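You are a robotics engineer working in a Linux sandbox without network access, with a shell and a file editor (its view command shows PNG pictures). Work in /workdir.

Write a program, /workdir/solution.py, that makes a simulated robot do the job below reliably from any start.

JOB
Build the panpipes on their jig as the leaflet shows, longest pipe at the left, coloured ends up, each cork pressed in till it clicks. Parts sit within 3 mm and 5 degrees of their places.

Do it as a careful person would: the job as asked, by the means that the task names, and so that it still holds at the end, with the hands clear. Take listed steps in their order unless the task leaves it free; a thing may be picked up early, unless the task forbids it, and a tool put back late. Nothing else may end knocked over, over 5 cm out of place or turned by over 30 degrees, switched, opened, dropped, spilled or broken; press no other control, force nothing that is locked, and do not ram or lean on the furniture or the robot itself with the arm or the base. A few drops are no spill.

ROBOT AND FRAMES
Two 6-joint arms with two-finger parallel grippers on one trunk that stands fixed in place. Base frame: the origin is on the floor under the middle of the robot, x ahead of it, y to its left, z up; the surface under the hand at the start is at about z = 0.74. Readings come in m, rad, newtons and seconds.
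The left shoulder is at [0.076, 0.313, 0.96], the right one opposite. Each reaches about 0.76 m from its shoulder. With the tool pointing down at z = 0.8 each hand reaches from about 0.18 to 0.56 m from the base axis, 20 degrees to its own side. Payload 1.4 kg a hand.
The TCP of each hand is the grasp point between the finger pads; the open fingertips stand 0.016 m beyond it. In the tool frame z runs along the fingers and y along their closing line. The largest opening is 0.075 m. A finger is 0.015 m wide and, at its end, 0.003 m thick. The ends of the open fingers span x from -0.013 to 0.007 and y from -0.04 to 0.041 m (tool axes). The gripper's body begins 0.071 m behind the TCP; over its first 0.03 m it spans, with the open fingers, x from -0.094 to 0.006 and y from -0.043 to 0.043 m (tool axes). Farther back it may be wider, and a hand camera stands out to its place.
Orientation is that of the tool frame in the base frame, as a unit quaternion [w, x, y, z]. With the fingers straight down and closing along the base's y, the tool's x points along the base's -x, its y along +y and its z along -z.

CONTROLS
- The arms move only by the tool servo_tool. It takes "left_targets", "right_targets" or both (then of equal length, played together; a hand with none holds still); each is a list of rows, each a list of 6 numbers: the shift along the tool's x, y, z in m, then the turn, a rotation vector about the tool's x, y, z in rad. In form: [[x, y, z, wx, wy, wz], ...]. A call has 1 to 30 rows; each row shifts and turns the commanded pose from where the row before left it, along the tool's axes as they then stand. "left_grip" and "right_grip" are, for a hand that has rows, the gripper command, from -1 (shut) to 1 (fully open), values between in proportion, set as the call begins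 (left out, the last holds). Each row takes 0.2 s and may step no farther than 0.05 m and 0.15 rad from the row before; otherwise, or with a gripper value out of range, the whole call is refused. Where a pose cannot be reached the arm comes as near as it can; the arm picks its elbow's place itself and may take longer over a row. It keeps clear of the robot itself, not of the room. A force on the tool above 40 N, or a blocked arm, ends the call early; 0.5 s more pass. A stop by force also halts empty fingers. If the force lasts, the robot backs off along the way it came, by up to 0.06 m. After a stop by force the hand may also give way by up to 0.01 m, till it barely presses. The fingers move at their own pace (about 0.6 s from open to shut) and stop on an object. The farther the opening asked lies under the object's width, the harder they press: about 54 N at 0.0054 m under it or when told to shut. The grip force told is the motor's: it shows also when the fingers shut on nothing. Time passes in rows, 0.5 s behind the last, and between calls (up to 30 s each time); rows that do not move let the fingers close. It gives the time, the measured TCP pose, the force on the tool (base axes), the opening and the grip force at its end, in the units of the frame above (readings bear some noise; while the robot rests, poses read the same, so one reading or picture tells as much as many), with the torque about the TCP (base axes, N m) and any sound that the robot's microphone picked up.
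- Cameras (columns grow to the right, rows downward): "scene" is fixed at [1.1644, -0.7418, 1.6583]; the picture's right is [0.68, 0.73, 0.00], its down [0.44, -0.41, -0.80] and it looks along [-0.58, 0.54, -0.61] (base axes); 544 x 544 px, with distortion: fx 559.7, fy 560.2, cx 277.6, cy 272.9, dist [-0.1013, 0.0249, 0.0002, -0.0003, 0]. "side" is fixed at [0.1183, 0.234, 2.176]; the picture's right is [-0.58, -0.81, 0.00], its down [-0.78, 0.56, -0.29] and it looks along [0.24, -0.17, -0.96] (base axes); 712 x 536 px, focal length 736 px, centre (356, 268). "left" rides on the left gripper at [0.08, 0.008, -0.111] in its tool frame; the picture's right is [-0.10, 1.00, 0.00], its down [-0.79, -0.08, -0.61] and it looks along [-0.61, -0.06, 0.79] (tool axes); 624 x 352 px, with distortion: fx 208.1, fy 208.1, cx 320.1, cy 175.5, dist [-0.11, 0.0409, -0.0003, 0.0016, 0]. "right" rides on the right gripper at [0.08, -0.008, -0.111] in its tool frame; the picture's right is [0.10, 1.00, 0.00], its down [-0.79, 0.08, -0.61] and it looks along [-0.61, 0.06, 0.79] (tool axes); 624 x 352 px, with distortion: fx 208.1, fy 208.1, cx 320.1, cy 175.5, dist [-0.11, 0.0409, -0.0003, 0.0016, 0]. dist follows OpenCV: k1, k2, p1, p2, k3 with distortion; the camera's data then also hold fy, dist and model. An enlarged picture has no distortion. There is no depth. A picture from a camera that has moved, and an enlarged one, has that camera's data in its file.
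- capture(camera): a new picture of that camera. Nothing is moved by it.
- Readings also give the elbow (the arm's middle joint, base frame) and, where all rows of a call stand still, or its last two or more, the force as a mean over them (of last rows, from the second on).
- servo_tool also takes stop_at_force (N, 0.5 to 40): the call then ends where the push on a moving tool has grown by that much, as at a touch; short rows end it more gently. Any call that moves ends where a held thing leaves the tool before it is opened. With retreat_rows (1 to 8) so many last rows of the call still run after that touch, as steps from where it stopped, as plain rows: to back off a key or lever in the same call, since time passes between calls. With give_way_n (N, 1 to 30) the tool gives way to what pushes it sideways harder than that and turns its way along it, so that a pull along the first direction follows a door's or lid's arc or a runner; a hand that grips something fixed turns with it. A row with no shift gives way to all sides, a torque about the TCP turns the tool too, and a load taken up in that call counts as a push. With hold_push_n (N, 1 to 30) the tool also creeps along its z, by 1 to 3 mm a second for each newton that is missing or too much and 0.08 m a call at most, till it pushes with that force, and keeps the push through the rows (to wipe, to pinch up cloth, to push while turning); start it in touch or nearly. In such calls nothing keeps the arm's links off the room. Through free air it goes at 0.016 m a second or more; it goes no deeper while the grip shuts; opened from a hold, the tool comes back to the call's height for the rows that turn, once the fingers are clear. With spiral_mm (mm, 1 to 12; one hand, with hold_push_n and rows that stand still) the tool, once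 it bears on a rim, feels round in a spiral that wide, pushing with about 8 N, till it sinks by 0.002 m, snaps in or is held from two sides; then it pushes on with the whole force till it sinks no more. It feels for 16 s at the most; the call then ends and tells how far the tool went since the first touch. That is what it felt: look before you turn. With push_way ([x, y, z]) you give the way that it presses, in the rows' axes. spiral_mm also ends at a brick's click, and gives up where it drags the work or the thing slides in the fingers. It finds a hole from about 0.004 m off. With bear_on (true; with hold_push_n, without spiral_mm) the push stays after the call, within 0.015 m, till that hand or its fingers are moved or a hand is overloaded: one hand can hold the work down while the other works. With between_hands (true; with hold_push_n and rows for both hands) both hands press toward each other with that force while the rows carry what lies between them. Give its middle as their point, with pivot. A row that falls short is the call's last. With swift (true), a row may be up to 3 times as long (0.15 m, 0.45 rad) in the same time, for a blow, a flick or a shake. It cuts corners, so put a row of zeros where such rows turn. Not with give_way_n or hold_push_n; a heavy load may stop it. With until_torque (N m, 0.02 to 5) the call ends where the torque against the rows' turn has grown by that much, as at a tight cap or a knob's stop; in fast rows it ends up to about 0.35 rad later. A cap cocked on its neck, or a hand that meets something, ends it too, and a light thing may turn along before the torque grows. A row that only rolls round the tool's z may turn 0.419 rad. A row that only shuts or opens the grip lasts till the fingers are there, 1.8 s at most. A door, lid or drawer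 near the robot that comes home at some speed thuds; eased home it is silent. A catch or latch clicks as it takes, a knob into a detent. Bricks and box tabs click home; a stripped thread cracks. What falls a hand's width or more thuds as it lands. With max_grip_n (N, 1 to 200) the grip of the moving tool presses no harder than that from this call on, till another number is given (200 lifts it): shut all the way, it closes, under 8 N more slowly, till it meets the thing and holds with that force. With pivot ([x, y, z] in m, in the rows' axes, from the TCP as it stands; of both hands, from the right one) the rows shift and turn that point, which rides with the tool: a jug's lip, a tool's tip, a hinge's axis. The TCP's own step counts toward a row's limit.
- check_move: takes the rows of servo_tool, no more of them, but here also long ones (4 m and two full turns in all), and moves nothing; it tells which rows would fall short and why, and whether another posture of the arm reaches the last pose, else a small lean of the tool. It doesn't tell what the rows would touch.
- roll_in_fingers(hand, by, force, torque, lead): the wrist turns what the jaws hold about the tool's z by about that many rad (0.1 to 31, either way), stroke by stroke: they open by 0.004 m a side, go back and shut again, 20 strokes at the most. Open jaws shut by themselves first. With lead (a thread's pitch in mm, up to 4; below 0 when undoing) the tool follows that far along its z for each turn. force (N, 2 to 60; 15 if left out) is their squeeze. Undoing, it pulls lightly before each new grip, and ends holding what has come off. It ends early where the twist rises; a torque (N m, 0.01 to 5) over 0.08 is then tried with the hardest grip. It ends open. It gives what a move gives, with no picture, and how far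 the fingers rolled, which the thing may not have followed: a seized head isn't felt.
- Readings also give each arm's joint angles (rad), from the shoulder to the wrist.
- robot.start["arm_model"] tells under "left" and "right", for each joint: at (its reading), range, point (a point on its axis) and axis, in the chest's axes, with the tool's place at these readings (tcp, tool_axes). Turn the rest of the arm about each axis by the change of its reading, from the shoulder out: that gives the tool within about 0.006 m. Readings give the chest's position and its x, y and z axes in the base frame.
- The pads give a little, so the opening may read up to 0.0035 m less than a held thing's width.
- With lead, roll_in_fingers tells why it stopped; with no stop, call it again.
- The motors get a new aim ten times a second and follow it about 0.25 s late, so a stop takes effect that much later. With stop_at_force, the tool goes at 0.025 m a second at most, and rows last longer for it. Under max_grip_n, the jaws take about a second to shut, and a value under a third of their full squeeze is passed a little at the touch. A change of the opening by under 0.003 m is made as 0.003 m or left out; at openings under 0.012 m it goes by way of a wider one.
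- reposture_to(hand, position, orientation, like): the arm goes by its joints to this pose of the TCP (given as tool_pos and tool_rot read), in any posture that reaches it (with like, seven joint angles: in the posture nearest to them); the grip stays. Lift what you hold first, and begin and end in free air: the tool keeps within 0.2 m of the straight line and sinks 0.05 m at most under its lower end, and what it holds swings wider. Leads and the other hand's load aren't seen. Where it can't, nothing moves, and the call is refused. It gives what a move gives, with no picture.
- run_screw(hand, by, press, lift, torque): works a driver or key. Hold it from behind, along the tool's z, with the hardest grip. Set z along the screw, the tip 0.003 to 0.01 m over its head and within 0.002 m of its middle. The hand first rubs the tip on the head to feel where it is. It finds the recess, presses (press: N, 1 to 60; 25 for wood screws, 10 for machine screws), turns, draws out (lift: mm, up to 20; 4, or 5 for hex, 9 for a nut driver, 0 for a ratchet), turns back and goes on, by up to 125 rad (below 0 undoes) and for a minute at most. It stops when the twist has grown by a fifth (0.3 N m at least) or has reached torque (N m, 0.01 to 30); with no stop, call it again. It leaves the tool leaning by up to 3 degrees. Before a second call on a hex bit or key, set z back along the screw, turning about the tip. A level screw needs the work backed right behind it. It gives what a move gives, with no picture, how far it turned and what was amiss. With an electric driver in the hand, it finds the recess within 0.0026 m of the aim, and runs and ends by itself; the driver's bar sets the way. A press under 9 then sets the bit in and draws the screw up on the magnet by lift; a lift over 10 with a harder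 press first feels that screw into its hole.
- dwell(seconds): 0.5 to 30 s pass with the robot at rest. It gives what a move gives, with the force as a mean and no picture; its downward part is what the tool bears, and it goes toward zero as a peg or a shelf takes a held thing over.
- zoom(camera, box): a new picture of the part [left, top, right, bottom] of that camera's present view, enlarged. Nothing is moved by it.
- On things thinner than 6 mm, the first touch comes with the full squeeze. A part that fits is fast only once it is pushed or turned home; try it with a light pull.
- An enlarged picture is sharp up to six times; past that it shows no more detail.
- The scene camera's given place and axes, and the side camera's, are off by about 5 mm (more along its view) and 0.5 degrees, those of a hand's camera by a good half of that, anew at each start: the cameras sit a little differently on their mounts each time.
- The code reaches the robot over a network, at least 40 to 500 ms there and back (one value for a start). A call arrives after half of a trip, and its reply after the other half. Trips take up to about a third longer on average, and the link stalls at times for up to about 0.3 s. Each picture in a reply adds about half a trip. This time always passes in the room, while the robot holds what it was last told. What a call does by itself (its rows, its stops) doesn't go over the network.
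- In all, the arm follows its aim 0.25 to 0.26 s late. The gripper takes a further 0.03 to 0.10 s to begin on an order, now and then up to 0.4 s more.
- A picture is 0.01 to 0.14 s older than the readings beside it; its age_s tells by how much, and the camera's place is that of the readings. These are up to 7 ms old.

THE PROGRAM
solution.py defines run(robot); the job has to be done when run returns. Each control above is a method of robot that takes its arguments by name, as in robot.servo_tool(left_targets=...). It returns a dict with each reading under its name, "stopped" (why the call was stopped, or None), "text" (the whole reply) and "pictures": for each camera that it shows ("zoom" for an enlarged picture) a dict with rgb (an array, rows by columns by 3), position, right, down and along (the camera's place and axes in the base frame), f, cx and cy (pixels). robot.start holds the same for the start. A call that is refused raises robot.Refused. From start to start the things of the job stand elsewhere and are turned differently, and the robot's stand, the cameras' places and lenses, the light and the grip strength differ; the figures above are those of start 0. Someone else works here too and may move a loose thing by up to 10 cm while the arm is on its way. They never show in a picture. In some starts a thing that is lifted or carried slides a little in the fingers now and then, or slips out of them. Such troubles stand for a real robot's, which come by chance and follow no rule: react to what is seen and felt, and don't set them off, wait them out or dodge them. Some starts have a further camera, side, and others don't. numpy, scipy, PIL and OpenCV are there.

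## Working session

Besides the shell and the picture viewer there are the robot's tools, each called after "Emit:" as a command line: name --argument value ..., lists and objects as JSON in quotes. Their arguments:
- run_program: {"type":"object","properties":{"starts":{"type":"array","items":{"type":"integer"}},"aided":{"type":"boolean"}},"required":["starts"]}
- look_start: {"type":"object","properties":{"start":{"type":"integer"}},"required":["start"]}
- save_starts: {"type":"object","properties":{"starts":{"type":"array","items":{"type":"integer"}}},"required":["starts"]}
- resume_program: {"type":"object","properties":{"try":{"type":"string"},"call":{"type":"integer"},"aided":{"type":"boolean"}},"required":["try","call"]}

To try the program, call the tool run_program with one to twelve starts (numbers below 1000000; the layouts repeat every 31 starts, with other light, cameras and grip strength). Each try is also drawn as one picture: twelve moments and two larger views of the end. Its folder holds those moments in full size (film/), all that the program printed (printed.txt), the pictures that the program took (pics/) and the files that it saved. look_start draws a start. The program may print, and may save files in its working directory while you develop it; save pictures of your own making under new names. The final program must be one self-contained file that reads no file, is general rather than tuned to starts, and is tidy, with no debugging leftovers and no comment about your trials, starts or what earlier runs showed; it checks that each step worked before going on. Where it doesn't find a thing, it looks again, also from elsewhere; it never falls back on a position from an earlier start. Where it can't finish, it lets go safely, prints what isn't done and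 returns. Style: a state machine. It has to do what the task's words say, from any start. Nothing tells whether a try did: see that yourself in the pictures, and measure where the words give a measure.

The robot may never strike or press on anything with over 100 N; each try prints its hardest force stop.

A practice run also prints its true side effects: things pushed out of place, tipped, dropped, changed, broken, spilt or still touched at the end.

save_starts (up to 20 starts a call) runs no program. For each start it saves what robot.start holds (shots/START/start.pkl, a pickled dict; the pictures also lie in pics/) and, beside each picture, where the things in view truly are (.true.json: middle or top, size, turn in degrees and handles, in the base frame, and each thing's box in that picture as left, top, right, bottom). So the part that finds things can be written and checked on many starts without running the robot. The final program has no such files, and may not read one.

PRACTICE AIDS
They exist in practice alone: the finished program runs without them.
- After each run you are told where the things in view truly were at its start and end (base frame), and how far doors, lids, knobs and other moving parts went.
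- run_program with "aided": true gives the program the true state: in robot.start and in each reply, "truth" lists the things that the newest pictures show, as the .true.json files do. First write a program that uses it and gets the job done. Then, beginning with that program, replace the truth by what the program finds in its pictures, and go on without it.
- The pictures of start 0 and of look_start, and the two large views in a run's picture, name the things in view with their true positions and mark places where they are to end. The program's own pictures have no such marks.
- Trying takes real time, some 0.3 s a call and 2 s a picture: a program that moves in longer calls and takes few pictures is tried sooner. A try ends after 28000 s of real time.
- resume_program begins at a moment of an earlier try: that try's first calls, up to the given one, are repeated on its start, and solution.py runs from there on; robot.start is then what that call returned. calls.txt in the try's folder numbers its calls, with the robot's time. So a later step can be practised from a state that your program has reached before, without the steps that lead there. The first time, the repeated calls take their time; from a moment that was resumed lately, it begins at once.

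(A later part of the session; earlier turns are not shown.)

```bash
cd /workdir && cat src/60_planning* src/70_control*
```

```text
# ---------------------------------------------------------------- clearance and paths

FAR = 0.03
TRAVEL_MARGIN, CLUTTER_HEIGHT = 0.014, 0.018


class Space:
    """The free space of one arm, with its fingers gap mm apart and, maybe, a load (shape, pose in the tool)."""

    def __init__(self, hand, bias, bodies, gap, load=None):
        self.hand, self.bias = hand, bias
        self.bodies = [(shape, inv(T), apply(T, shape.corners())) for shape, T in bodies]
        on_tool = np.vstack([hand_shape(gap).balls, CAMERA_STALK.balls])
        own = len(on_tool)
        if load:
            on_tool = np.vstack([on_tool, np.c_[apply(load[1], load[0].balls[:, :3]), load[0].balls[:, 3]]])
        slack = 0.035 * np.maximum(np.linalg.norm(on_tool[:, :3] - EZ * TIP * MM, axis=1) - 0.02, 0)
        slack[own:] *= 0.3
        self.groups = [(6, on_tool[:, :3])] + [(j, s.balls[:, :3]) for j, s in LINKS.items() if j > 1]
        self.radii = np.concatenate([on_tool[:, 3] + slack] + [s.balls[:, 3] + 0.008 for j, s in LINKS.items() if j > 1])

    def clearance(self, qs, floor=TABLE):
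        """For each row of joint angles: the least distance from the floor and the bodies, up to FAR."""
        if len(qs) > 1000:
            return np.concatenate([self.clearance(rows, floor) for rows in np.array_split(qs, len(qs) // 500)])
        frames = link_poses(self.hand, qs)
        centres = np.concatenate([apply(frames[j], points) for j, points in self.groups], 1)
        gaps = centres[..., 2] - floor - self.radii
        x, y, z = np.moveaxis(centres, -1, 0).astype(np.float32)
        reach = np.float32(self.radii + FAR)
        for shape, back, corners in self.bodies:
            low, high = np.float32(corners.min(0)), np.float32(corners.max(0))
            rows, balls = np.nonzero((z < high[2] + reach) & (x > low[0] - reach) & (x < high[0] + reach)
                                     & (y > low[1] - reach) & (y < high[1] + reach))
            if len(rows):
                distance = shape.distance(apply(back, centres[rows, balls])) - self.radii[balls]
                gaps[rows, balls] = np.minimum(gaps[rows, balls], distance)
        return np.minimum(gaps.min(1), FAR)

    def cost(self, poses, rises, wanted=0.004, least=0.0008):
        """How awkward each tool pose (..., 4, 4) is, with the way straight up from it; infinite where it can't be done."""
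        lifted = np.repeat(poses.reshape(1, -1, 4, 4), len(rises), 0)
        lifted[..., 2, 3] += np.array(rises)[:, None]
        qs, room = joint_angles(self.hand, lifted, self.bias)
        room = room.min(0)
        cost = np.where((room > 2.5 * DEG) & (lifted[0, :, 2, 2] < 0.2), 3 * np.maximum(1 - room / (14 * DEG), 0) ** 2, np.inf)
        cost += 4 * np.maximum(np.abs(qs[0, :, 4]) - 55 * DEG, 0)
        free = np.full(len(cost), FAR)
        for level in qs:
            index = np.flatnonzero(np.isfinite(cost) & (free > least))
            if len(index):
                free[index] = np.minimum(free[index], self.clearance(level[index]))
        return np.where(free > least, cost + 4 * np.maximum(1 - free / wanted, 0) ** 2, np.inf).reshape(poses.shape[:-2])

    def way_up(self, q, floor=TABLE + CLUTTER_HEIGHT):
        """Rows of joint angles that lead straight up from q, as far as that brings the arm into the clear."""
        T = link_poses(self.hand, q)[6]
        qs, room = joint_angles(self.hand, np.array([raised(T, 0.01 * k) for k in range(19)]), self.bias)
        free = np.minimum(self.clearance(qs, floor), TRAVEL_MARGIN)
        usable = np.cumprod((free > min(free[0] - 0.001, 0.003)) & (room > min(room[0] - 1e-6, DEG)))
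        return [q] + list(qs[1:1 + np.argmax(np.where(usable, free - 0.0001 * np.arange(len(qs)), -1))])

    def path(self, start, goal):
        """Joint-space corners of a free way from start to goal, or None. It leaves and enters narrow places vertically."""
        out, into = self.way_up(start), self.way_up(goal)
        between = self._link(out[-1], into[-1])
        return out[:-1] + between + into[-2::-1] if between else self._link(start, goal)

    def _link(self, start, goal):
        """A free way that may pass closer near its ends."""
        ends, floor = np.array([start, goal]), TABLE + CLUTTER_HEIGHT
        end_points = link_poses(self.hand, ends)[6][:, :3, 3]
        end_free = self.clearance(ends, floor)

        def free_share(a, b):
            shares = np.linspace(0, 1, int(np.abs(b - a).max() / 0.02) + 2)[1:]
            qs = a + shares[:, None] * (b - a)
            away = np.linalg.norm(link_poses(self.hand, qs)[6][:, None, :3, 3] - end_points, axis=-1)
            needed = np.minimum((end_free - 0.001 + 0.15 * away).min(1), TRAVEL_MARGIN)
            blocked = np.flatnonzero(self.clearance(qs, floor) < needed)
            return 1.0 if not len(blocked) else 0.8 * shares[blocked[0]] - 0.8 * shares[0]

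        corners = [start, goal] if free_share(start, goal) == 1 else self._grow_trees(start, goal, free_share)
        for _ in range(2 if corners and len(corners) > 2 else 0):
            dense = [a + (b - a) * t for a, b in zip(corners, corners[1:]) for t in (0, 1 / 3, 2 / 3)] + [corners[-1]]
            corners, k = [dense[0]], 0
            while k < len(dense) - 1:
                k = next(j for j in range(len(dense) - 1, k, -1) if j == k + 1 or free_share(dense[k], dense[j]) == 1)
                corners.append(dense[k])
        return corners

    def _grow_trees(self, start, goal, free_share):
        trees = [[[start]], [[goal]]]
        low = np.minimum(JOINT_LOW + self.bias + 0.05, np.minimum(start, goal))
        high = np.maximum(JOINT_HIGH + self.bias - 0.05, np.maximum(start, goal))

        def grow(tree, target):
            branch = min(tree, key=lambda b: norm((b[-1] - target) * [1, 1, 0.8, 0.5, 0.4, 0.3]))
            share = free_share(branch[-1], target)
            if share > 0:
                tree.append(branch + [branch[-1] + share * (target - branch[-1])])
            return share

        for turn in range(800):
            mine, other = trees[turn % 2], trees[1 - turn % 2]
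            upward = np.array([0, -0.5, 0.15, 0, 0, 0]) * RANDOM.random()
            target = start + (goal - start) * RANDOM.uniform(-0.1, 1.1, 6) + upward + RANDOM.normal(size=6) * (0.1 + turn / 800)
            if grow(mine, np.clip(target, low, high)) > 0 and grow(other, mine[-1][-1]) == 1:
                return trees[0][-1] + trees[1][-1][-2::-1]
        return None


# ---------------------------------------------------------------- parts, their grips and their berths

TIP_CORNERS = np.array([[FINGER_FRONT, 0, TIP], [FINGER_BACK, 0, TIP]])
ROUND_TURNS, HALF_TURNS = spins(EZ, np.arange(36) * 10 * DEG), spins(EZ, [0, np.pi])
QUARTER = spins(EZ, np.pi / 2)
ON_SIDE = raised(spins(EY, -np.pi / 2), PIPE_RADIUS * MM)


def flat_stances(yaws, rest=np.eye(4)):
    return [flat_pose(0, 0, TABLE, yaw * DEG) @ rest for yaw in yaws]


def tip_grip(tilt, point, overlap, reach):
    """The tool's pose on a part: the fingertips go overlap mm below the point and reach mm beyond it."""
    R = tool_rotation(0, tilt * DEG)
    corners = TIP_CORNERS @ R.T
    side = 1 if tilt >= 0 else -1
    offset = [side * (reach - (side * corners[:, 0]).max()), 0, -overlap - corners[:, 2].min()]
    return pose(R, (np.array(point) + offset) * MM)


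class Grips:
    """Grips of one width (mm): tool poses in the part's frame, by grip and by turn, with a price for each grip.

    A rough grip may twist the part: it will only do to move the part to a handier place.
    """

    def __init__(self, width, grips, turns, rough=False):
        poses, self.prices = (np.array(column) for column in zip(*grips))
        self.width, self.turns, self.rough, self.holds = width, turns, rough, turns[None] @ poses[:, None]

    def fits(self, gap):
        """Whether the fingers' opening agrees with holding the part."""
        return self.width - (11 if self.rough else 4) <= gap <= self.width + 2


class Part(Thing):
    """A thing to be built in, by the first kind of its grips."""

    def __init__(self, name, shape, stances, step, grips):
        super().__init__(name, shape, stances, step)
        self.grips, self.clicked, self.presses = grips, False, 0

    @property
    def placed(self):
        return self.berth is not None and self.berth.final


def new_band(name, shape):
    across = [(QUARTER @ tip_grip(tilt, (along, 0, 0), 5, 6), abs(along) / 80 + abs(tilt - 10) / 80)
              for along in (-79, -68, -45, -22, 0, 22, 45, 68, 79) for tilt in (-35, -25, -12, 0, 15, 25, 35, 43, 50)]
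    end_wall = [(shift((0, (BAND_LENGTH - BAND_WALL) / 2 * e * MM, 0)) @ tip_grip(tilt, (0, 0, 0), -1.2, 6 + tilt / 24), 1.5)
                for e in (-1, 1) for tilt in (0, 20, 35, 45, 51)]
    side_wall = [(shift(((BAND_WIDTH - BAND_WALL) / 2 * e * MM, 0, 4 * MM)) @ spins(EY, e * lean * DEG) @ QUARTER
                  @ tip_grip(tilt, (along, 0, 0), 5, 6), 1.0 + lean / 15 + abs(along) / 150)
                 for e in (-1, 1) for lean in (0, 12, 22, 32) for along in (-62, 0, 62) for tilt in (-30, -15, 0, 20, 35, 48)]
    return Part(name, shape, flat_stances(range(0, 180, 4), raised(np.eye(4), BAND_HEIGHT / 2 * MM)), 0.005,
                [Grips(BAND_WIDTH, across, HALF_TURNS), Grips(BAND_WALL, end_wall + side_wall, HALF_TURNS, rough=True)])


def new_pipe(k):
    length = PIPE_LENGTHS[k]
    top = [(tip_grip(tilt, (0, 0, length), overlap, 6.3), price + abs(tilt) / 90)
           for tilt in (-75, -60, -45, -30, -15, 0, 15, 30, 37, 45, 52, 60, 75) for overlap, price in ((13, 0.7), (20, 0.0))]
    stances = flat_stances(range(0, 360, 5), ON_SIDE @ raised(np.eye(4), -length / 2 * MM))
    return Part(f"pipe {k + 1}", PIPES[k], stances, 0.005, [Grips(2 * PIPE_RADIUS, top, ROUND_TURNS)])


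@functools.lru_cache(maxsize=1)
def cork_grips():
    def lying(middle, heading, tilt, reach=6, lean=0):
        return (raised(spins(EY, np.pi / 2), middle * MM) @ spins(EZ, heading * DEG) @ spins(EX, lean * DEG)
                @ tip_grip(tilt, (0, 0, 0), 5.5 - abs(lean) / 4, reach))

    head = [(tip_grip(tilt, (0, 0, CORK_HEAD), 11.5 - max(-tilt - 45, 0) / 10, 6.0), abs(tilt) / 90)
            for tilt in (-70, -60, -50, -45, -30, -15, 0, 15, 30, 45, 55, 65, 75, 90)]
    across = [(lying(CORK_HEAD / 2, heading, tilt), 0.3) for heading in (0, 180) for tilt in (-30, -15, 0, 15, 30, 45)]
    askew = [(lying(CORK_HEAD / 2 if abs(np.sin(heading * DEG)) < 0.4 else 2, heading, tilt, reach, lean),
              2.5 + abs(reach - 6) / 4 + abs(lean) / 12)
             for heading in range(0, 360, 15) for tilt in (-20, 0, 12, 24, 36, 48) for reach in (3, 6, 9) for lean in (-20, -10, 0, 10, 20)]
    return [Grips(2 * PIPE_RADIUS, head, ROUND_TURNS), Grips(2 * PIPE_RADIUS, across, ROUND_TURNS),
            Grips(25, askew, HALF_TURNS[:1], rough=True)]


def new_cork():
    return Part("cork", CORK, flat_stances(range(0, 360, 20), ON_SIDE), 0.003, cork_grips())


Gate = collections.namedtuple("Gate", "height marks offset")


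def gate(height, marks, offset=0):
    """A narrow place on the way down to a seat: there the marks have to be in line, offset along y (all in mm)."""
    return Gate(height * MM, np.array(marks) * MM, EY * offset * MM)


class Berth:
    """A seat for a part, on a base or on the table. The part comes down onto it from entry mm above, through gates."""

    def __init__(self, base, seat, entry=0.0, gates=(), final=False):
        self.base, self.seat, self.entry, self.gates, self.final = base, seat, entry * MM, gates, final

    @property
    def pose(self):
        return self.base.pose @ self.seat if self.base else self.seat

    @property
    def lying(self):
        return self.base is None

    @property
    def rises(self):
        return 0, self.entry / 2 + 0.005, self.entry + 0.018


def socket(base, place, depth, tip=0.0, final=False):
    """The berth of a round part that goes depth mm onto a peg or into a hole; its tip lies that far under its origin."""
    return Berth(base, shift(np.array(place) * MM), depth, [gate(depth, [(0, 0, -tip)])], final)


def band_pocket(jig):
    ends = [(0, e * BAND_LENGTH / 2, -BAND_HEIGHT / 2) for e in (-1, 1)]
    return Berth(jig, raised(np.eye(4), (SEAT_TOP + BAND_HEIGHT / 2) * MM), PEG_TOP - SEAT_TOP, [gate(LIP_TOP - SEAT_TOP, ends)], True)


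def strap_posts(jig):
    heights = [JIG_TOP + length - POST_TOP for length in PIPE_LENGTHS]
    gates = [gate(height, [(0, peg_offset(k), -BAND_HEIGHT / 2)], 2.5 * (k == 0)) for k, height in enumerate(heights)]
    return Berth(jig, raised(np.eye(4), (POST_TOP + BAND_HEIGHT / 2) * MM), heights[0], gates, True)


# ---------------------------------------------------------------- moving an arm

class Mishap(Exception):
    """A step did not go as planned."""


def read_pose(reply, hand):
    w, x, y, z = reply[f"{hand}_tool_rot"]
    return pose(Rotation.from_quat([x, y, z, w]).as_matrix(), reply[f"{hand}_tool_pos"])


class Arm:
    """One arm. Poses given to it are true ones: it allows for its joints' errors and for their lag.

    Its frames: the chain of joints, their play, the tool (with the noise of one reading) and the camera.
    aim is the commanded pose, and lead tells for each joint how far the command has to be ahead of it.
    """

    PLAY, CREEP, NOISE, MOUNT = spread(0.7, 0.25), spread(0.08, 0.03), spread(0.17, 0.05), spread(3.0, 0.35)
    STIFFNESS = np.array([250.0, 300.0, 300.0, 20.0, 13.0, 13.0])
    STICTION = np.array([0, 0, 0, 0, 0.35, 0.35]) * DEG
    WIDEST, ROW_LIMITS = 75, (0.048, 0.145)

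    def __init__(self, robot, hand, belief):
        self.robot, self.hand, self.belief = robot, hand, belief
        self.reply = robot.start
        self.read = self.aim = read_pose(robot.start, hand)
        self.lead = np.zeros(6)
        self.lens = View(robot.start["pictures"][hand])
        self.chain = Chain(hand, self.read)
        self.play = Frame(self.chain, np.eye(4))
        self.tool = Frame(self.play, np.eye(4))
        self.camera = Frame(self.tool, inv(self.read) @ self.lens.pose)
        for frame, cov in ((self.chain, Chain.DOUBT), (self.play, self.PLAY), (self.tool, self.NOISE), (self.camera, self.MOUNT)):
            belief.restart(frame, cov)
        self.load, self.clicks = None, 0

    @property
    def pose(self):
        return self.tool.pose

    @property
    def gap(self):
        return int(round(self.reply[f"{self.hand}_finger_gap"] / MM))

    @property
    def force(self):
        return np.array(self.reply[f"{self.hand}_ft_force"], float)

    def bodies(self, fine=False):
        hand = hand_shape(self.gap) if fine else HAND_BULK
        return [(shape, self.chain.frames[j]) for j, shape in LINKS.items()] + [(hand, self.pose), (CAMERA_STALK, self.pose)]

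    def take_reading(self, reply, swings=()):
        self.reply, read, before = reply, read_pose(reply, self.hand), self.chain.read_q
        if np.array_equal(read, self.read):
            return
        self.read = read
        self.chain.read(read, swings)
        moved = np.abs(self.chain.read_q - before)
        keep, keep_backlash = np.exp(-norm(moved) / 0.6), 0.85 * np.exp(-moved[0] / (4 * Chain.BACKLASH))
        self.belief.loosen(self.chain, (1 - keep_backlash ** 2) * Chain.BACKLASH_DOUBT, 1 - (1 - keep_backlash) * np.eye(12)[6])
        self.play.local, self.tool.local = to_pose(keep * to_step(self.play.local)), np.eye(4)
        self.belief.loosen(self.play, (1 - keep ** 2) * self.PLAY + self.CREEP, keep)
        self.belief.restart(self.tool, self.NOISE)

    def listen(self, reply):
        self.clicks += any(word in str(reply.get("heard")) for word in ("snap", "click"))

    def angles_for(self, T):
        return joint_angles(self.hand, T @ inv(self.play.local))[0]

    def servo(self, aims, opening=None, **how):
        """Command a series of poses in one call; the opening is in mm."""
        if opening is not None:
            how[f"{self.hand}_grip"] = float(np.clip(2 * opening / self.WIDEST - 1, -1, 1))
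        rows = [to_step(inv(a) @ b).tolist() for a, b in zip([self.aim] + aims, aims)]
        reply = self.robot.servo_tool(**{f"{self.hand}_targets": rows}, **how)
        swings = joint_angles(self.hand, np.array(aims))[0][:, 0] - self.lead[0]
        self.take_reading(reply, swings[np.abs(swings - swings[-1]) > 3 * Chain.BACKLASH])
        self.aim = link_poses(self.hand, self.chain.read_q + self.lead)[6] if reply["stopped"] else aims[-1]
        self.listen(reply)
        if reply["stopped"]:
            raise Mishap(f"the {self.hand} arm was stopped: {reply['stopped']}")

    def follow(self, qs, **how):
        """Go through rows of true joint angles, and come to rest."""
        motors = qs - np.array([self.chain.bias(q - self.chain.errors[:6]) for q in qs])
        swings = np.r_[[self.chain.q[0]] * 3, qs[:, 0]]
        motors[:, 0] += Chain.BACKLASH * np.clip((swings[3:] - swings[:-3]) / (0.1 * DEG), -1, 1)
        aims = [self.aim]
        for aim in link_poses(self.hand, motors + self.lead)[6]:
            last, step = aims[-1], to_step(inv(aims[-1]) @ aim)
            count = int(max(norm(step[:3]) / self.ROW_LIMITS[0], norm(step[3:]) / self.ROW_LIMITS[1])) + 1
            aims += [blend(last, aim, (k + 1) / count) for k in range(count)]
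        aims = aims[1:] + aims[-1:] * 2
        for chunk in np.array_split(np.array(aims), (len(aims) + 29) // 30):
            self.servo(list(chunk), **how)

    def trim(self, gain):
        """In free air: note how far the joints stay behind their aim."""
        gains = gain * np.where(self.STICTION > 0, 0.6, 1)
        self.lead += gains * (joint_angles(self.hand, self.aim)[0] - self.chain.read_q - self.lead)

    def line(self, T, stride=0.008, point=(0, 0, 0), **how):
        """Go straight to a pose, by at most stride in each row.

        A wrist joint that is nearly right would only stick and then jump: it stays, and the others bring the point home.
        """
        step = to_step(inv(self.pose) @ T)
        count = int(max(norm(step[:3]), 0.15 * norm(step[3:])) / stride) + 1
        qs = self.angles_for(np.array([blend(self.pose, T, (k + 1) / count) for k in range(count)]))
        change = np.where(np.abs(self.chain.q - qs[-1]) < self.STICTION, self.chain.q - qs[-1], 0)
        slopes = point_slopes(link_poses(self.hand, qs[-1]), apply(T, point))
        shifts = np.array([[1, 0, 0, 0, 0, 0], [0, 1, 0, -1, 0, 0], [0, 0, 1, -1, 0, 0]])
        change -= np.linalg.lstsq((shifts @ slopes).T, change @ slopes, rcond=0.05)[0] @ shifts
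        self.follow(qs + np.outer(np.arange(1, count + 1) / count, change), **how)

    def glide(self, T, within=1.0, stride=0.008, points=((0, 0, 0),), tries=3, **how):
        """Go straight through free air, and correct till points of the tool are within so many mm of their goals."""
        for _ in range(tries):
            far = norm(T[:3, 3] - self.pose[:3, 3]) > 0.01
            self.line(T, stride, np.mean(points, 0), **how)
            self.trim(0.6 if far else 0.35)
            if np.linalg.norm((apply(self.pose, points) - apply(T, points)) * (1, 1, 0.6), axis=1).max() < within * MM:
                break

    def travel(self, T, space, **how):
        """Go to a pose by a free way, slowly where it is narrow."""
        corners = space.path(self.chain.q, self.angles_for(T))
        if corners is None:
            raise Mishap(f"the {self.hand} arm finds no free way")
        qs = np.vstack([np.linspace(a, b, int(np.abs(b - a).max() / 0.008) + 2)[:-1] for a, b in zip(corners, corners[1:])]
                       + [corners[-1]])
        tool = link_poses(self.hand, qs)[6]
        marks = apply(tool, np.array([[0, 0, 0.05], [0, 0, -0.1], [0.08, 0, -0.1], [-0.09, 0, -0.1]]))
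        turns = np.linalg.norm(np.diff(tool[:, :3, :3], axis=0), axis=(1, 2)) / np.sqrt(2)
        lengths = np.maximum(np.linalg.norm(np.diff(marks, axis=0), axis=-1).max(1), 0.33 * turns) + 1e-7
        along = np.cumsum(lengths)
        speeds = np.clip(1.3 * space.clearance(qs[1:]), 0.008, 0.036)
        speeds[[0, -1]] = 0.008
        speeds = np.sqrt((speeds ** 2 + 0.016 * np.abs(along[:, None] - along)).min(1))
        times = np.r_[0, np.cumsum(lengths / speeds)]
        ticks = np.linspace(0, times[-1], int(times[-1]) + 2)[1:]
        self.follow(np.array([np.interp(ticks, times, column) for column in qs.T]).T, **how)
        self.trim(0.7)

    def bear_down(self, T, point, forces):
        """Hold a point of the tool over where the pose T has it and press down, harder and harder, till something clicks."""
        lead, clicks, start = self.lead, self.clicks, self.pose
        wound = np.zeros(6)
        try:
            for force in forces:
                sunk = min(apply(self.pose, point)[2] - apply(T, point)[2], 0)
                qs = self.angles_for(raised(T, sunk))
                slopes = point_slopes(link_poses(self.hand, qs), apply(T, point))
                self.lead = lead + wound - force * slopes[:, 2] / self.STIFFNESS
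                self.follow(qs[None])
                if self.clicks > clicks or self.force[2] > forces[-1]:
                    break
                wound += 0.6 * (self.angles_for(raised(T, apply(self.pose, point)[2] - apply(T, point)[2])) - self.chain.q)
        finally:
            self.lead = lead
        self.follow(self.angles_for(T)[None])
        self.line(start)
        return self.clicks > clicks

    def set_fingers(self, opening, **how):
        self.servo([self.aim], opening, **how)
        self.servo([self.aim] * 2)

    def set_down(self):
        """Lower what is held till it touches something, let go of it and draw back."""
        start = self.pose
        with contextlib.suppress(Mishap):
            self.line(raised(start, TABLE + 0.012 - start[2, 3]), 0.004, stop_at_force=8)
        self.set_fingers(min(self.gap + 12, self.WIDEST), max_grip_n=200)
        self.load = None
        self.line(start)

    def fingertips(self):
        return apply(self.pose, np.array([(x, e * (self.gap / 2 + 3), z) for e in (-1, 1) for x, z in ((6, TIP), (-16, 2))]) * MM)

    def picture(self, points, margin, blinds):
        """A picture of the hand's camera, enlarged on the points."""
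        local = apply(inv(self.camera.pose), points)
        pixels, size = self.lens.to_pixels(local), self.lens.size
        pad = margin * self.lens.f / max(np.median(local[:, 2]), 0.05)
        low, high = np.clip(pixels.min(0) - pad, 0, size), np.clip(pixels.max(0) + pad, 0, size)
        half = np.clip(((high - low) / size).max(), 1 / 6, 0.98) * size / 2
        middle = np.clip((low + high) / 2, half, size - half)
        reply = self.robot.zoom(camera=self.hand, box=[int(v) for v in np.r_[middle - half, middle + half]])
        self.listen(reply)
        return View(reply["pictures"]["zoom"], self.camera, blinds).update()
```

```bash
cd /workdir && cat src/75_world* src/78_moves*
```

```text
# ---------------------------------------------------------------- the table and what is seen on it

ON_TABLE = spread((40, 40, 0.15), (0.08, 0.08, 8))
SEATED = spread((0.35, 0.35, 0.15), (0.25, 0.25, 0.1))
BAD_FIT, GOOD_FIT, SURE_FIT = 0.35, 0.55, 0.7


def around(point, margin):
    """The region (x0, x1, y0, y1) round a point."""
    return point[0] - margin, point[0] + margin, point[1] - margin, point[1] + margin


def corners_of(region, height=0.0):
    return np.array(list(itertools.product(region[:2], region[2:], (TABLE, TABLE + height))))


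class World:
    """The arms and the things, with the means to find and to measure them."""

    def __init__(self, robot):
        self.belief = Belief()
        self.left, self.right = self.arms = [Arm(robot, hand, self.belief) for hand in HANDS]
        self.jig = Thing("jig", JIG, flat_stances(range(-24, 25, 4)))
        self.stand = Thing("pipe stand", STAND, flat_stances(range(-88, 89, 4)))
        self.block = Thing("cork block", BLOCK, flat_stances(range(-44, 45, 4)))
        self.leaflet = Thing("leaflet", LEAFLET, flat_stances(range(-28, 29, 4), spins(EY, LEAFLET_LEAN)), 0.008)
        self.plain, self.strap = new_band("plain band", PLAIN_BAND), new_band("strap band", STRAP_BAND)
        self.pipes, self.corks = [new_pipe(k) for k in range(8)], [new_cork() for _ in range(8)]
        self.parts = [self.plain] + self.pipes + [self.strap] + self.corks
        self.things = [self.jig, self.stand, self.block, self.leaflet] + self.parts

        pegs = [(0, peg_offset(k), JIG_TOP) for k in range(8)]
        self.stand_pegs = [socket(self.stand, (x, y, STAND_TOP), STAND_PEG) for x, y in STAND_PEGS]
        self.jig_pegs = [socket(self.jig, peg, PEG_TOP - JIG_TOP) for peg in pegs]
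        self.holes = [socket(self.block, (x, y, BLOCK_TOP), CORK_STEM, CORK_STEM) for x, y in BLOCK_HOLES]
        self.mouths = [socket(pipe, (0, 0, length), CORK_STEM, CORK_STEM, True) for pipe, length in zip(self.pipes, PIPE_LENGTHS)]
        self.homes = {pipe: socket(self.jig, peg, PEG_TOP - JIG_TOP, final=True) for pipe, peg in zip(self.pipes, pegs)}
        self.homes.update({self.plain: band_pocket(self.jig), self.strap: strap_posts(self.jig)})
        for pipe, peg in zip(self.pipes, self.stand_pegs):
            self.seat(pipe, peg)

    def other(self, arm):
        return self.right if arm is self.left else self.left

    def bodies(self, *without):
        return [(t.shape, t.pose) for t in self.things if t.known and t not in without]

    def space(self, arm, gap=None, without=(), alone=False):
        """The arm's free space as things are, or alone: with the other arm out of the way and no load."""
        bodies = self.bodies(arm.load, *without) + [(TRUNK, np.eye(4))] + ([] if alone else self.other(arm).bodies())
        carried = (arm.load.shape, arm.load.local) if arm.load and not alone else None
        return Space(arm.hand, arm.chain.q - arm.chain.read_q, bodies, arm.gap if gap is None else int(gap), carried)

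    def put(self, thing, parent, local, cov):
        thing.parent, thing.local, thing.berth = parent, local, None
        self.belief.restart(thing, cov)

    def put_on_table(self, thing, T, cov=ON_TABLE):
        self.put(thing, None, T, carry_spread(cov, pose(T[:3, :3].T)))

    def seat(self, part, berth):
        self.put(part, berth.base, berth.seat, SEATED)
        part.berth = berth

    def forget(self, thing):
        if thing.known:
            thing.last_seen = thing.middle
        thing.parent = thing.local = thing.berth = None

    def is_free(self, berth):
        """Whether a peg or a hole is known and has no round part in it."""
        return berth.base.known and not any(p.parent is berth.base and p.known and norm(p.local[:3, 3] - berth.seat[:3, 3]) < 0.008
                                            for p in self.pipes + self.corks)

    def looks_of(self, thing):
        """The shape by which a thing is seen, and the bodies that may hide it."""
        if thing is not self.stand:
            return thing.shape, self.bodies(thing)
        riders = [k for k, pipe in enumerate(self.pipes) if pipe.berth is self.stand_pegs[k]]
        return make_stand(tuple(riders)), self.bodies(thing, *[self.pipes[k] for k in riders])

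    def doubt(self, view, frame, shape):
        """How a frame's pose in a view depends on the errors, and its covariance with the picture's own."""
        slopes, cov = self.belief.relation(frame, view.update().frame)
        middle = (shape.low + shape.high) / 2
        blur = 0.06 + 0.15 * norm(apply(frame.pose, middle) - view.pose[:3, 3]) / view.f / MM
        turn = blur * MM / norm(shape.high - middle) / DEG
        return slopes, cov + carry_spread(spread(blur, turn), shift(middle))

    def picture(self, arm, points, margin=0.01):
        return arm.picture(points, margin, lambda: [(hand_shape(arm.gap), arm.pose)] + self.other(arm).bodies(fine=True))

    def measure(self, view, thing, least=GOOD_FIT):
        """Fit a known thing in a view, and believe the fit if it is good."""
        return self.fit_frame(view, thing, *self.looks_of(thing), least)

    def fit_frame(self, view, frame, shape, others, least):
        slopes, cov = self.doubt(view, frame, shape)
        fit = search(shape, frame.pose, [view], cov, others)
        fit.accepted = fit.reaches(least)
        if fit:
            self.belief.absorb(slopes, cov, to_step(inv(frame.pose) @ fit.pose), fit.cov)
        return fit

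    def measure_all(self, view, things):
        """Measure things that stand still. If none of them is where it should be, doubt the arm's reading."""
        fits = [self.measure(view, thing) for thing in things if thing.known]
        if not any(fits) and any(fit.seen > 4 * ENOUGH_SEEN for fit in fits):
            self.belief.loosen(view.frame.parent.parent, 9 * Arm.PLAY)
            for thing in things:
                if thing.known:
                    self.measure(view, thing)

    def follow(self, views, thing, slacks):
        """Measure a thing that may have moved by one of the slacks. Tells whether the views agree on where it is."""
        shape, others = self.looks_of(thing)
        slopes, cov = [self.doubt(view, thing, shape) for view in views][0]
        best, used = search(shape, thing.pose, views, cov, others), None
        for slack, gain in zip(slacks, (0.05, 0.12)):
            if best.share < 1 - 2 * gain:
                moved = search(shape, thing.pose, views, cov + slack, others)
                if moved.reaches(max(GOOD_FIT, best.share + gain)):
                    best, used = moved, slack
        if used is not None:
            self.belief.loosen(thing, used)
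            self.belief.absorb(slopes, cov + used, to_step(inv(thing.pose) @ best.pose), 4 * best.cov)
        fits = [self.measure(view, thing) for view in views]
        return any(fits) and not any(fit.seen > ENOUGH_SEEN and fit.share < BAD_FIT for fit in fits)

    def landmarks(self, berth):
        """The things that show where a berth is."""
        if berth.base in (self.stand, self.block):
            return [berth.base]
        near = [part for part in self.pipes + self.corks if part.placed and norm((part.middle - berth.pose[:3, 3])[:2]) < 0.03]
        return [self.jig] + ([pipe for pipe in self.pipes if pipe.placed] if berth is self.homes[self.strap] else near)

    def measure_fingers(self, view, arm):
        bare = copy.copy(view)
        bare.blinds = list
        return self.fit_frame(bare, arm.tool, hand_shape(arm.gap), self.bodies(), SURE_FIT)

    def find(self, view, thing, region):
        """Look for a thing that rests on the table somewhere in the region."""
        shape, others = self.looks_of(thing)
        middle, trials = (shape.low + shape.high) / 2, []
        for T in sweep(shape, thing.stances, [view.update()], region, thing.step, 4, others):
            self.put_on_table(thing, T)
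            cov = self.doubt(view, thing, shape)[1]
            across = linalg.null_space((middle - apply(inv(T), view.pose[:3, 3]))[None]).T @ adjoint(shift(-middle))[:3]
            near = cov - cov @ across.T @ np.linalg.inv(across @ cov @ across.T + thing.step ** 2 * np.eye(2)) @ across @ cov
            rough = search(shape, T, [view], near, others)
            trials.append((refine(shape, rough.pose, [view], cov, others, anchor=T, widths=(1.2, 0.9)), T))
        thing.local = None
        trials = [(fit, T) for fit, T in trials if gaps_to(shape, fit.pose[None], others)[0] > -OVERLAP]
        fit, T = max(trials, key=lambda trial: trial[0].merit, default=(Fit(None, None), None))
        if fit.merit < GOOD_FIT:
            return False
        self.put_on_table(thing, T)
        slopes, cov = self.doubt(view, thing, shape)
        self.belief.absorb(slopes, cov, to_step(inv(T) @ fit.pose), fit.cov)
        return True

    def locate(self, view, things, region):
        """Look for those of some like things that aren't known: on the free pegs or in the free holes, and on the table."""
        missing = [thing for thing in things if not thing.known]
        berths = self.holes if things[0] in self.corks else self.stand_pegs + self.jig_pegs if things[0] in self.pipes else ()
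        for berth in berths:
            if missing and self.is_free(berth):
                self.seat(missing[0], berth)
                if self.measure(view, missing[0], least=SURE_FIT):
                    missing.pop(0)
                else:
                    missing[0].parent = missing[0].local = missing[0].berth = None
        return all(self.find(view, thing, region) for thing in missing)

    def vantage(self, arm, points, subjects=(), distance=0.2, across=None):
        """A free pose from which the arm's camera sees the points; if given, across the line of sight from there."""
        count, target = 2500, points.mean(0)
        heading = yaw_of(target - arm_base(arm.hand)) + RANDOM.uniform(-110, 110, count) * DEG
        dip, off, roll = (RANDOM.uniform(low, high, count) * DEG for low, high in ((12, 80), (8, 20), (-50, 50)))
        away = distance * RANDOM.uniform(0.9, 2.0, count)
        sight = spins(EZ, heading) @ spins(EY, dip)
        poses = sight @ spins(EX, roll) @ spins(EY, off - np.pi / 2) @ pose(TOOL_DOWN)
        eyes = target - away[:, None] * sight[:, :3, 0]
        poses[:, :3, 3] = eyes - poses[:, :3, :3] @ arm.camera.local[:3, 3]
        costs = self.space(arm).cost(poses, (0,), wanted=FAR, least=0.018) + 3 * away / distance
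        if across is not None:
            costs += 8 * (sight[:, :3, 0] @ unit(target - across)) ** 2
        others = self.bodies(*subjects) + self.other(arm).bodies(fine=True)
        best = [k for k in np.argsort(costs)[:120] if np.isfinite(costs[k])]
        if not best:
            raise Mishap(f"the {arm.hand} arm finds no place to look from")
        return poses[min(best, key=lambda k: costs[k] + 8 * hidden(points, eyes[k], others, 2 * MM).mean())]


# ---------------------------------------------------------------- choosing moves

Move = collections.namedtuple("Move", "cost arm part hold grips berth")
NO_MOVE = Move(np.inf, *[None] * 5)
PICK_PLAY, RELEASE_PLAY = 9, 6
PICK_RISES, EASY, DETOUR_PRICE, MOST_GRIPS = (0, 0.02, 0.045), 4.5, 2.0, 80
PUT_DOWN_AREA = (0.27, 0.55, -0.32, 0.36)


def cheapest(moves):
    return min([NO_MOVE] + moves, key=lambda move: move.cost)


def handling(world, arm, part, grips, poses, rises, usable=True):
    """For each of the part's poses and each usable grip: the least cost of holding it there, and the hold that has it."""
    holds = grips.holds
    costs = np.full((len(poses),) + holds.shape[:2], np.inf)
    usable = np.broadcast_to(usable, len(holds))
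    space = world.space(arm, grips.width + (PICK_PLAY + RELEASE_PLAY) / 2, [part], alone=True)
    costs[:, usable] = space.cost(np.array(poses)[:, None, None] @ holds[usable], rises)
    return costs.min(-1), holds[np.arange(len(holds)), costs.argmin(-1)]


def picks(world, part):
    """For each arm and kind of grip: the costs of taking the part where it is, and the holds."""
    for arm, grips in itertools.product(world.arms, part.grips):
        costs, holds = handling(world, arm, part, grips, [part.pose], part.berth.rises if part.berth else PICK_RISES)
        costs = costs[0] + grips.prices
        costs[np.argsort(costs)[MOST_GRIPS:]] = np.inf
        yield arm, grips, costs, holds[0]


def placings(world, part, berth):
    """For each arm: the costs of putting the part into the berth, by grip."""
    return {arm: handling(world, arm, part, part.grips[0], [berth.pose], berth.rises)[0][0] for arm in world.arms}


def spare_berths(world, part, count):
    """Free pegs for a pipe, and places on the table with room round them."""
    berths = [peg for peg in world.stand_pegs + world.jig_pegs if part in world.pipes and world.is_free(peg)]
    places = RANDOM.uniform(PUT_DOWN_AREA[::2] + (-np.pi,), PUT_DOWN_AREA[1::2] + (np.pi,), (40 * count, 3))
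    poses = np.array([flat_pose(x, y, 0, yaw) @ part.stances[0] for x, y, yaw in places])
    roomy = poses[gaps_to(part.shape, poses, world.bodies(part) + [(TRUNK, np.eye(4))]) > 0.022]
    return berths + [Berth(None, T) for T in roomy[:count]]


def detour(world, part, ways, ends):
    """The best first move to a spare berth, from where the part can be put in at the costs ends."""
    best, main = NO_MOVE, part.grips[0]
    ways = [way for way in ways if np.isfinite(way[2]).any()]
    for _ in range(8 if ways else 0):
        berths = spare_berths(world, part, 24)
        poses, rises = [berth.pose for berth in berths], max(berth.rises for berth in berths)
        onward = np.min([(handling(world, arm, part, main, poses, rises, np.isfinite(end))[0] + end + main.prices).min(1)
                         for arm, end in ends.items()], 0)
        for arm, grips, costs, holds in ways:
            total = handling(world, arm, part, grips, poses, rises, np.isfinite(costs))[0] + costs + np.minimum(onward, 30)[:, None]
            k, j = np.unravel_index(total.argmin(), total.shape)
            best = cheapest([best, Move(total[k, j] + DETOUR_PRICE, arm, part, holds[j], grips, berths[k])])
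        if best.cost < EASY + DETOUR_PRICE:
            break
    return best


def plan_move(world, parts, berth):
    """The best move that brings one of these like parts into the berth, or on its way there."""
    ends = placings(world, parts[0], berth)
    ways = {part: list(picks(world, part)) for part in parts}
    direct = [Move((costs + ends[arm]).min(), arm, part, holds[(costs + ends[arm]).argmin()], grips, berth)
              for part in parts for arm, grips, costs, holds in ways[part] if grips is part.grips[0]]
    best = cheapest(direct)
    if best.cost > EASY:
        handiest = min(parts, key=lambda part: min(way[2].min() for way in ways[part]))
        best = cheapest([best, detour(world, handiest, ways[handiest], ends)])
    return best


def plan_press(world, cork):
    """The arm, its pose on the cork and the point of its shut fingertips that press with the least leverage on the wrist."""
    stances = list(itertools.product(range(-180, 180, 10), range(-20, 21, 5), range(-5, 41, 5)))
    poses = np.array([pose(tool_rotation(heading * DEG, tilt * DEG, lean * DEG)) for heading, lean, tilt in stances])
    points = np.array([(np.interp(tilt, (-3, 3), (FINGER_BACK, FINGER_FRONT)), 0, TIP) for _, _, tilt in stances]) * MM
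    top = apply(cork.pose, EZ * CORK_HEAD * MM)
    poses[:, :3, 3] = top - apply(poses, points[:, None])[:, 0]
    options = []
    for arm in world.arms:
        levers = point_slopes(link_poses(arm.hand, joint_angles(arm.hand, poses)[0]), top)[:, 3:, 2]
        costs = world.space(arm, 0, [cork], alone=True).cost(poses, (0, 0.02)) + np.linalg.norm(levers, axis=1) / 0.02
        options.append((costs.min(), arm, inv(cork.pose) @ poses[costs.argmin()], points[costs.argmin()]))
    return min(options, key=lambda option: option[0])
```

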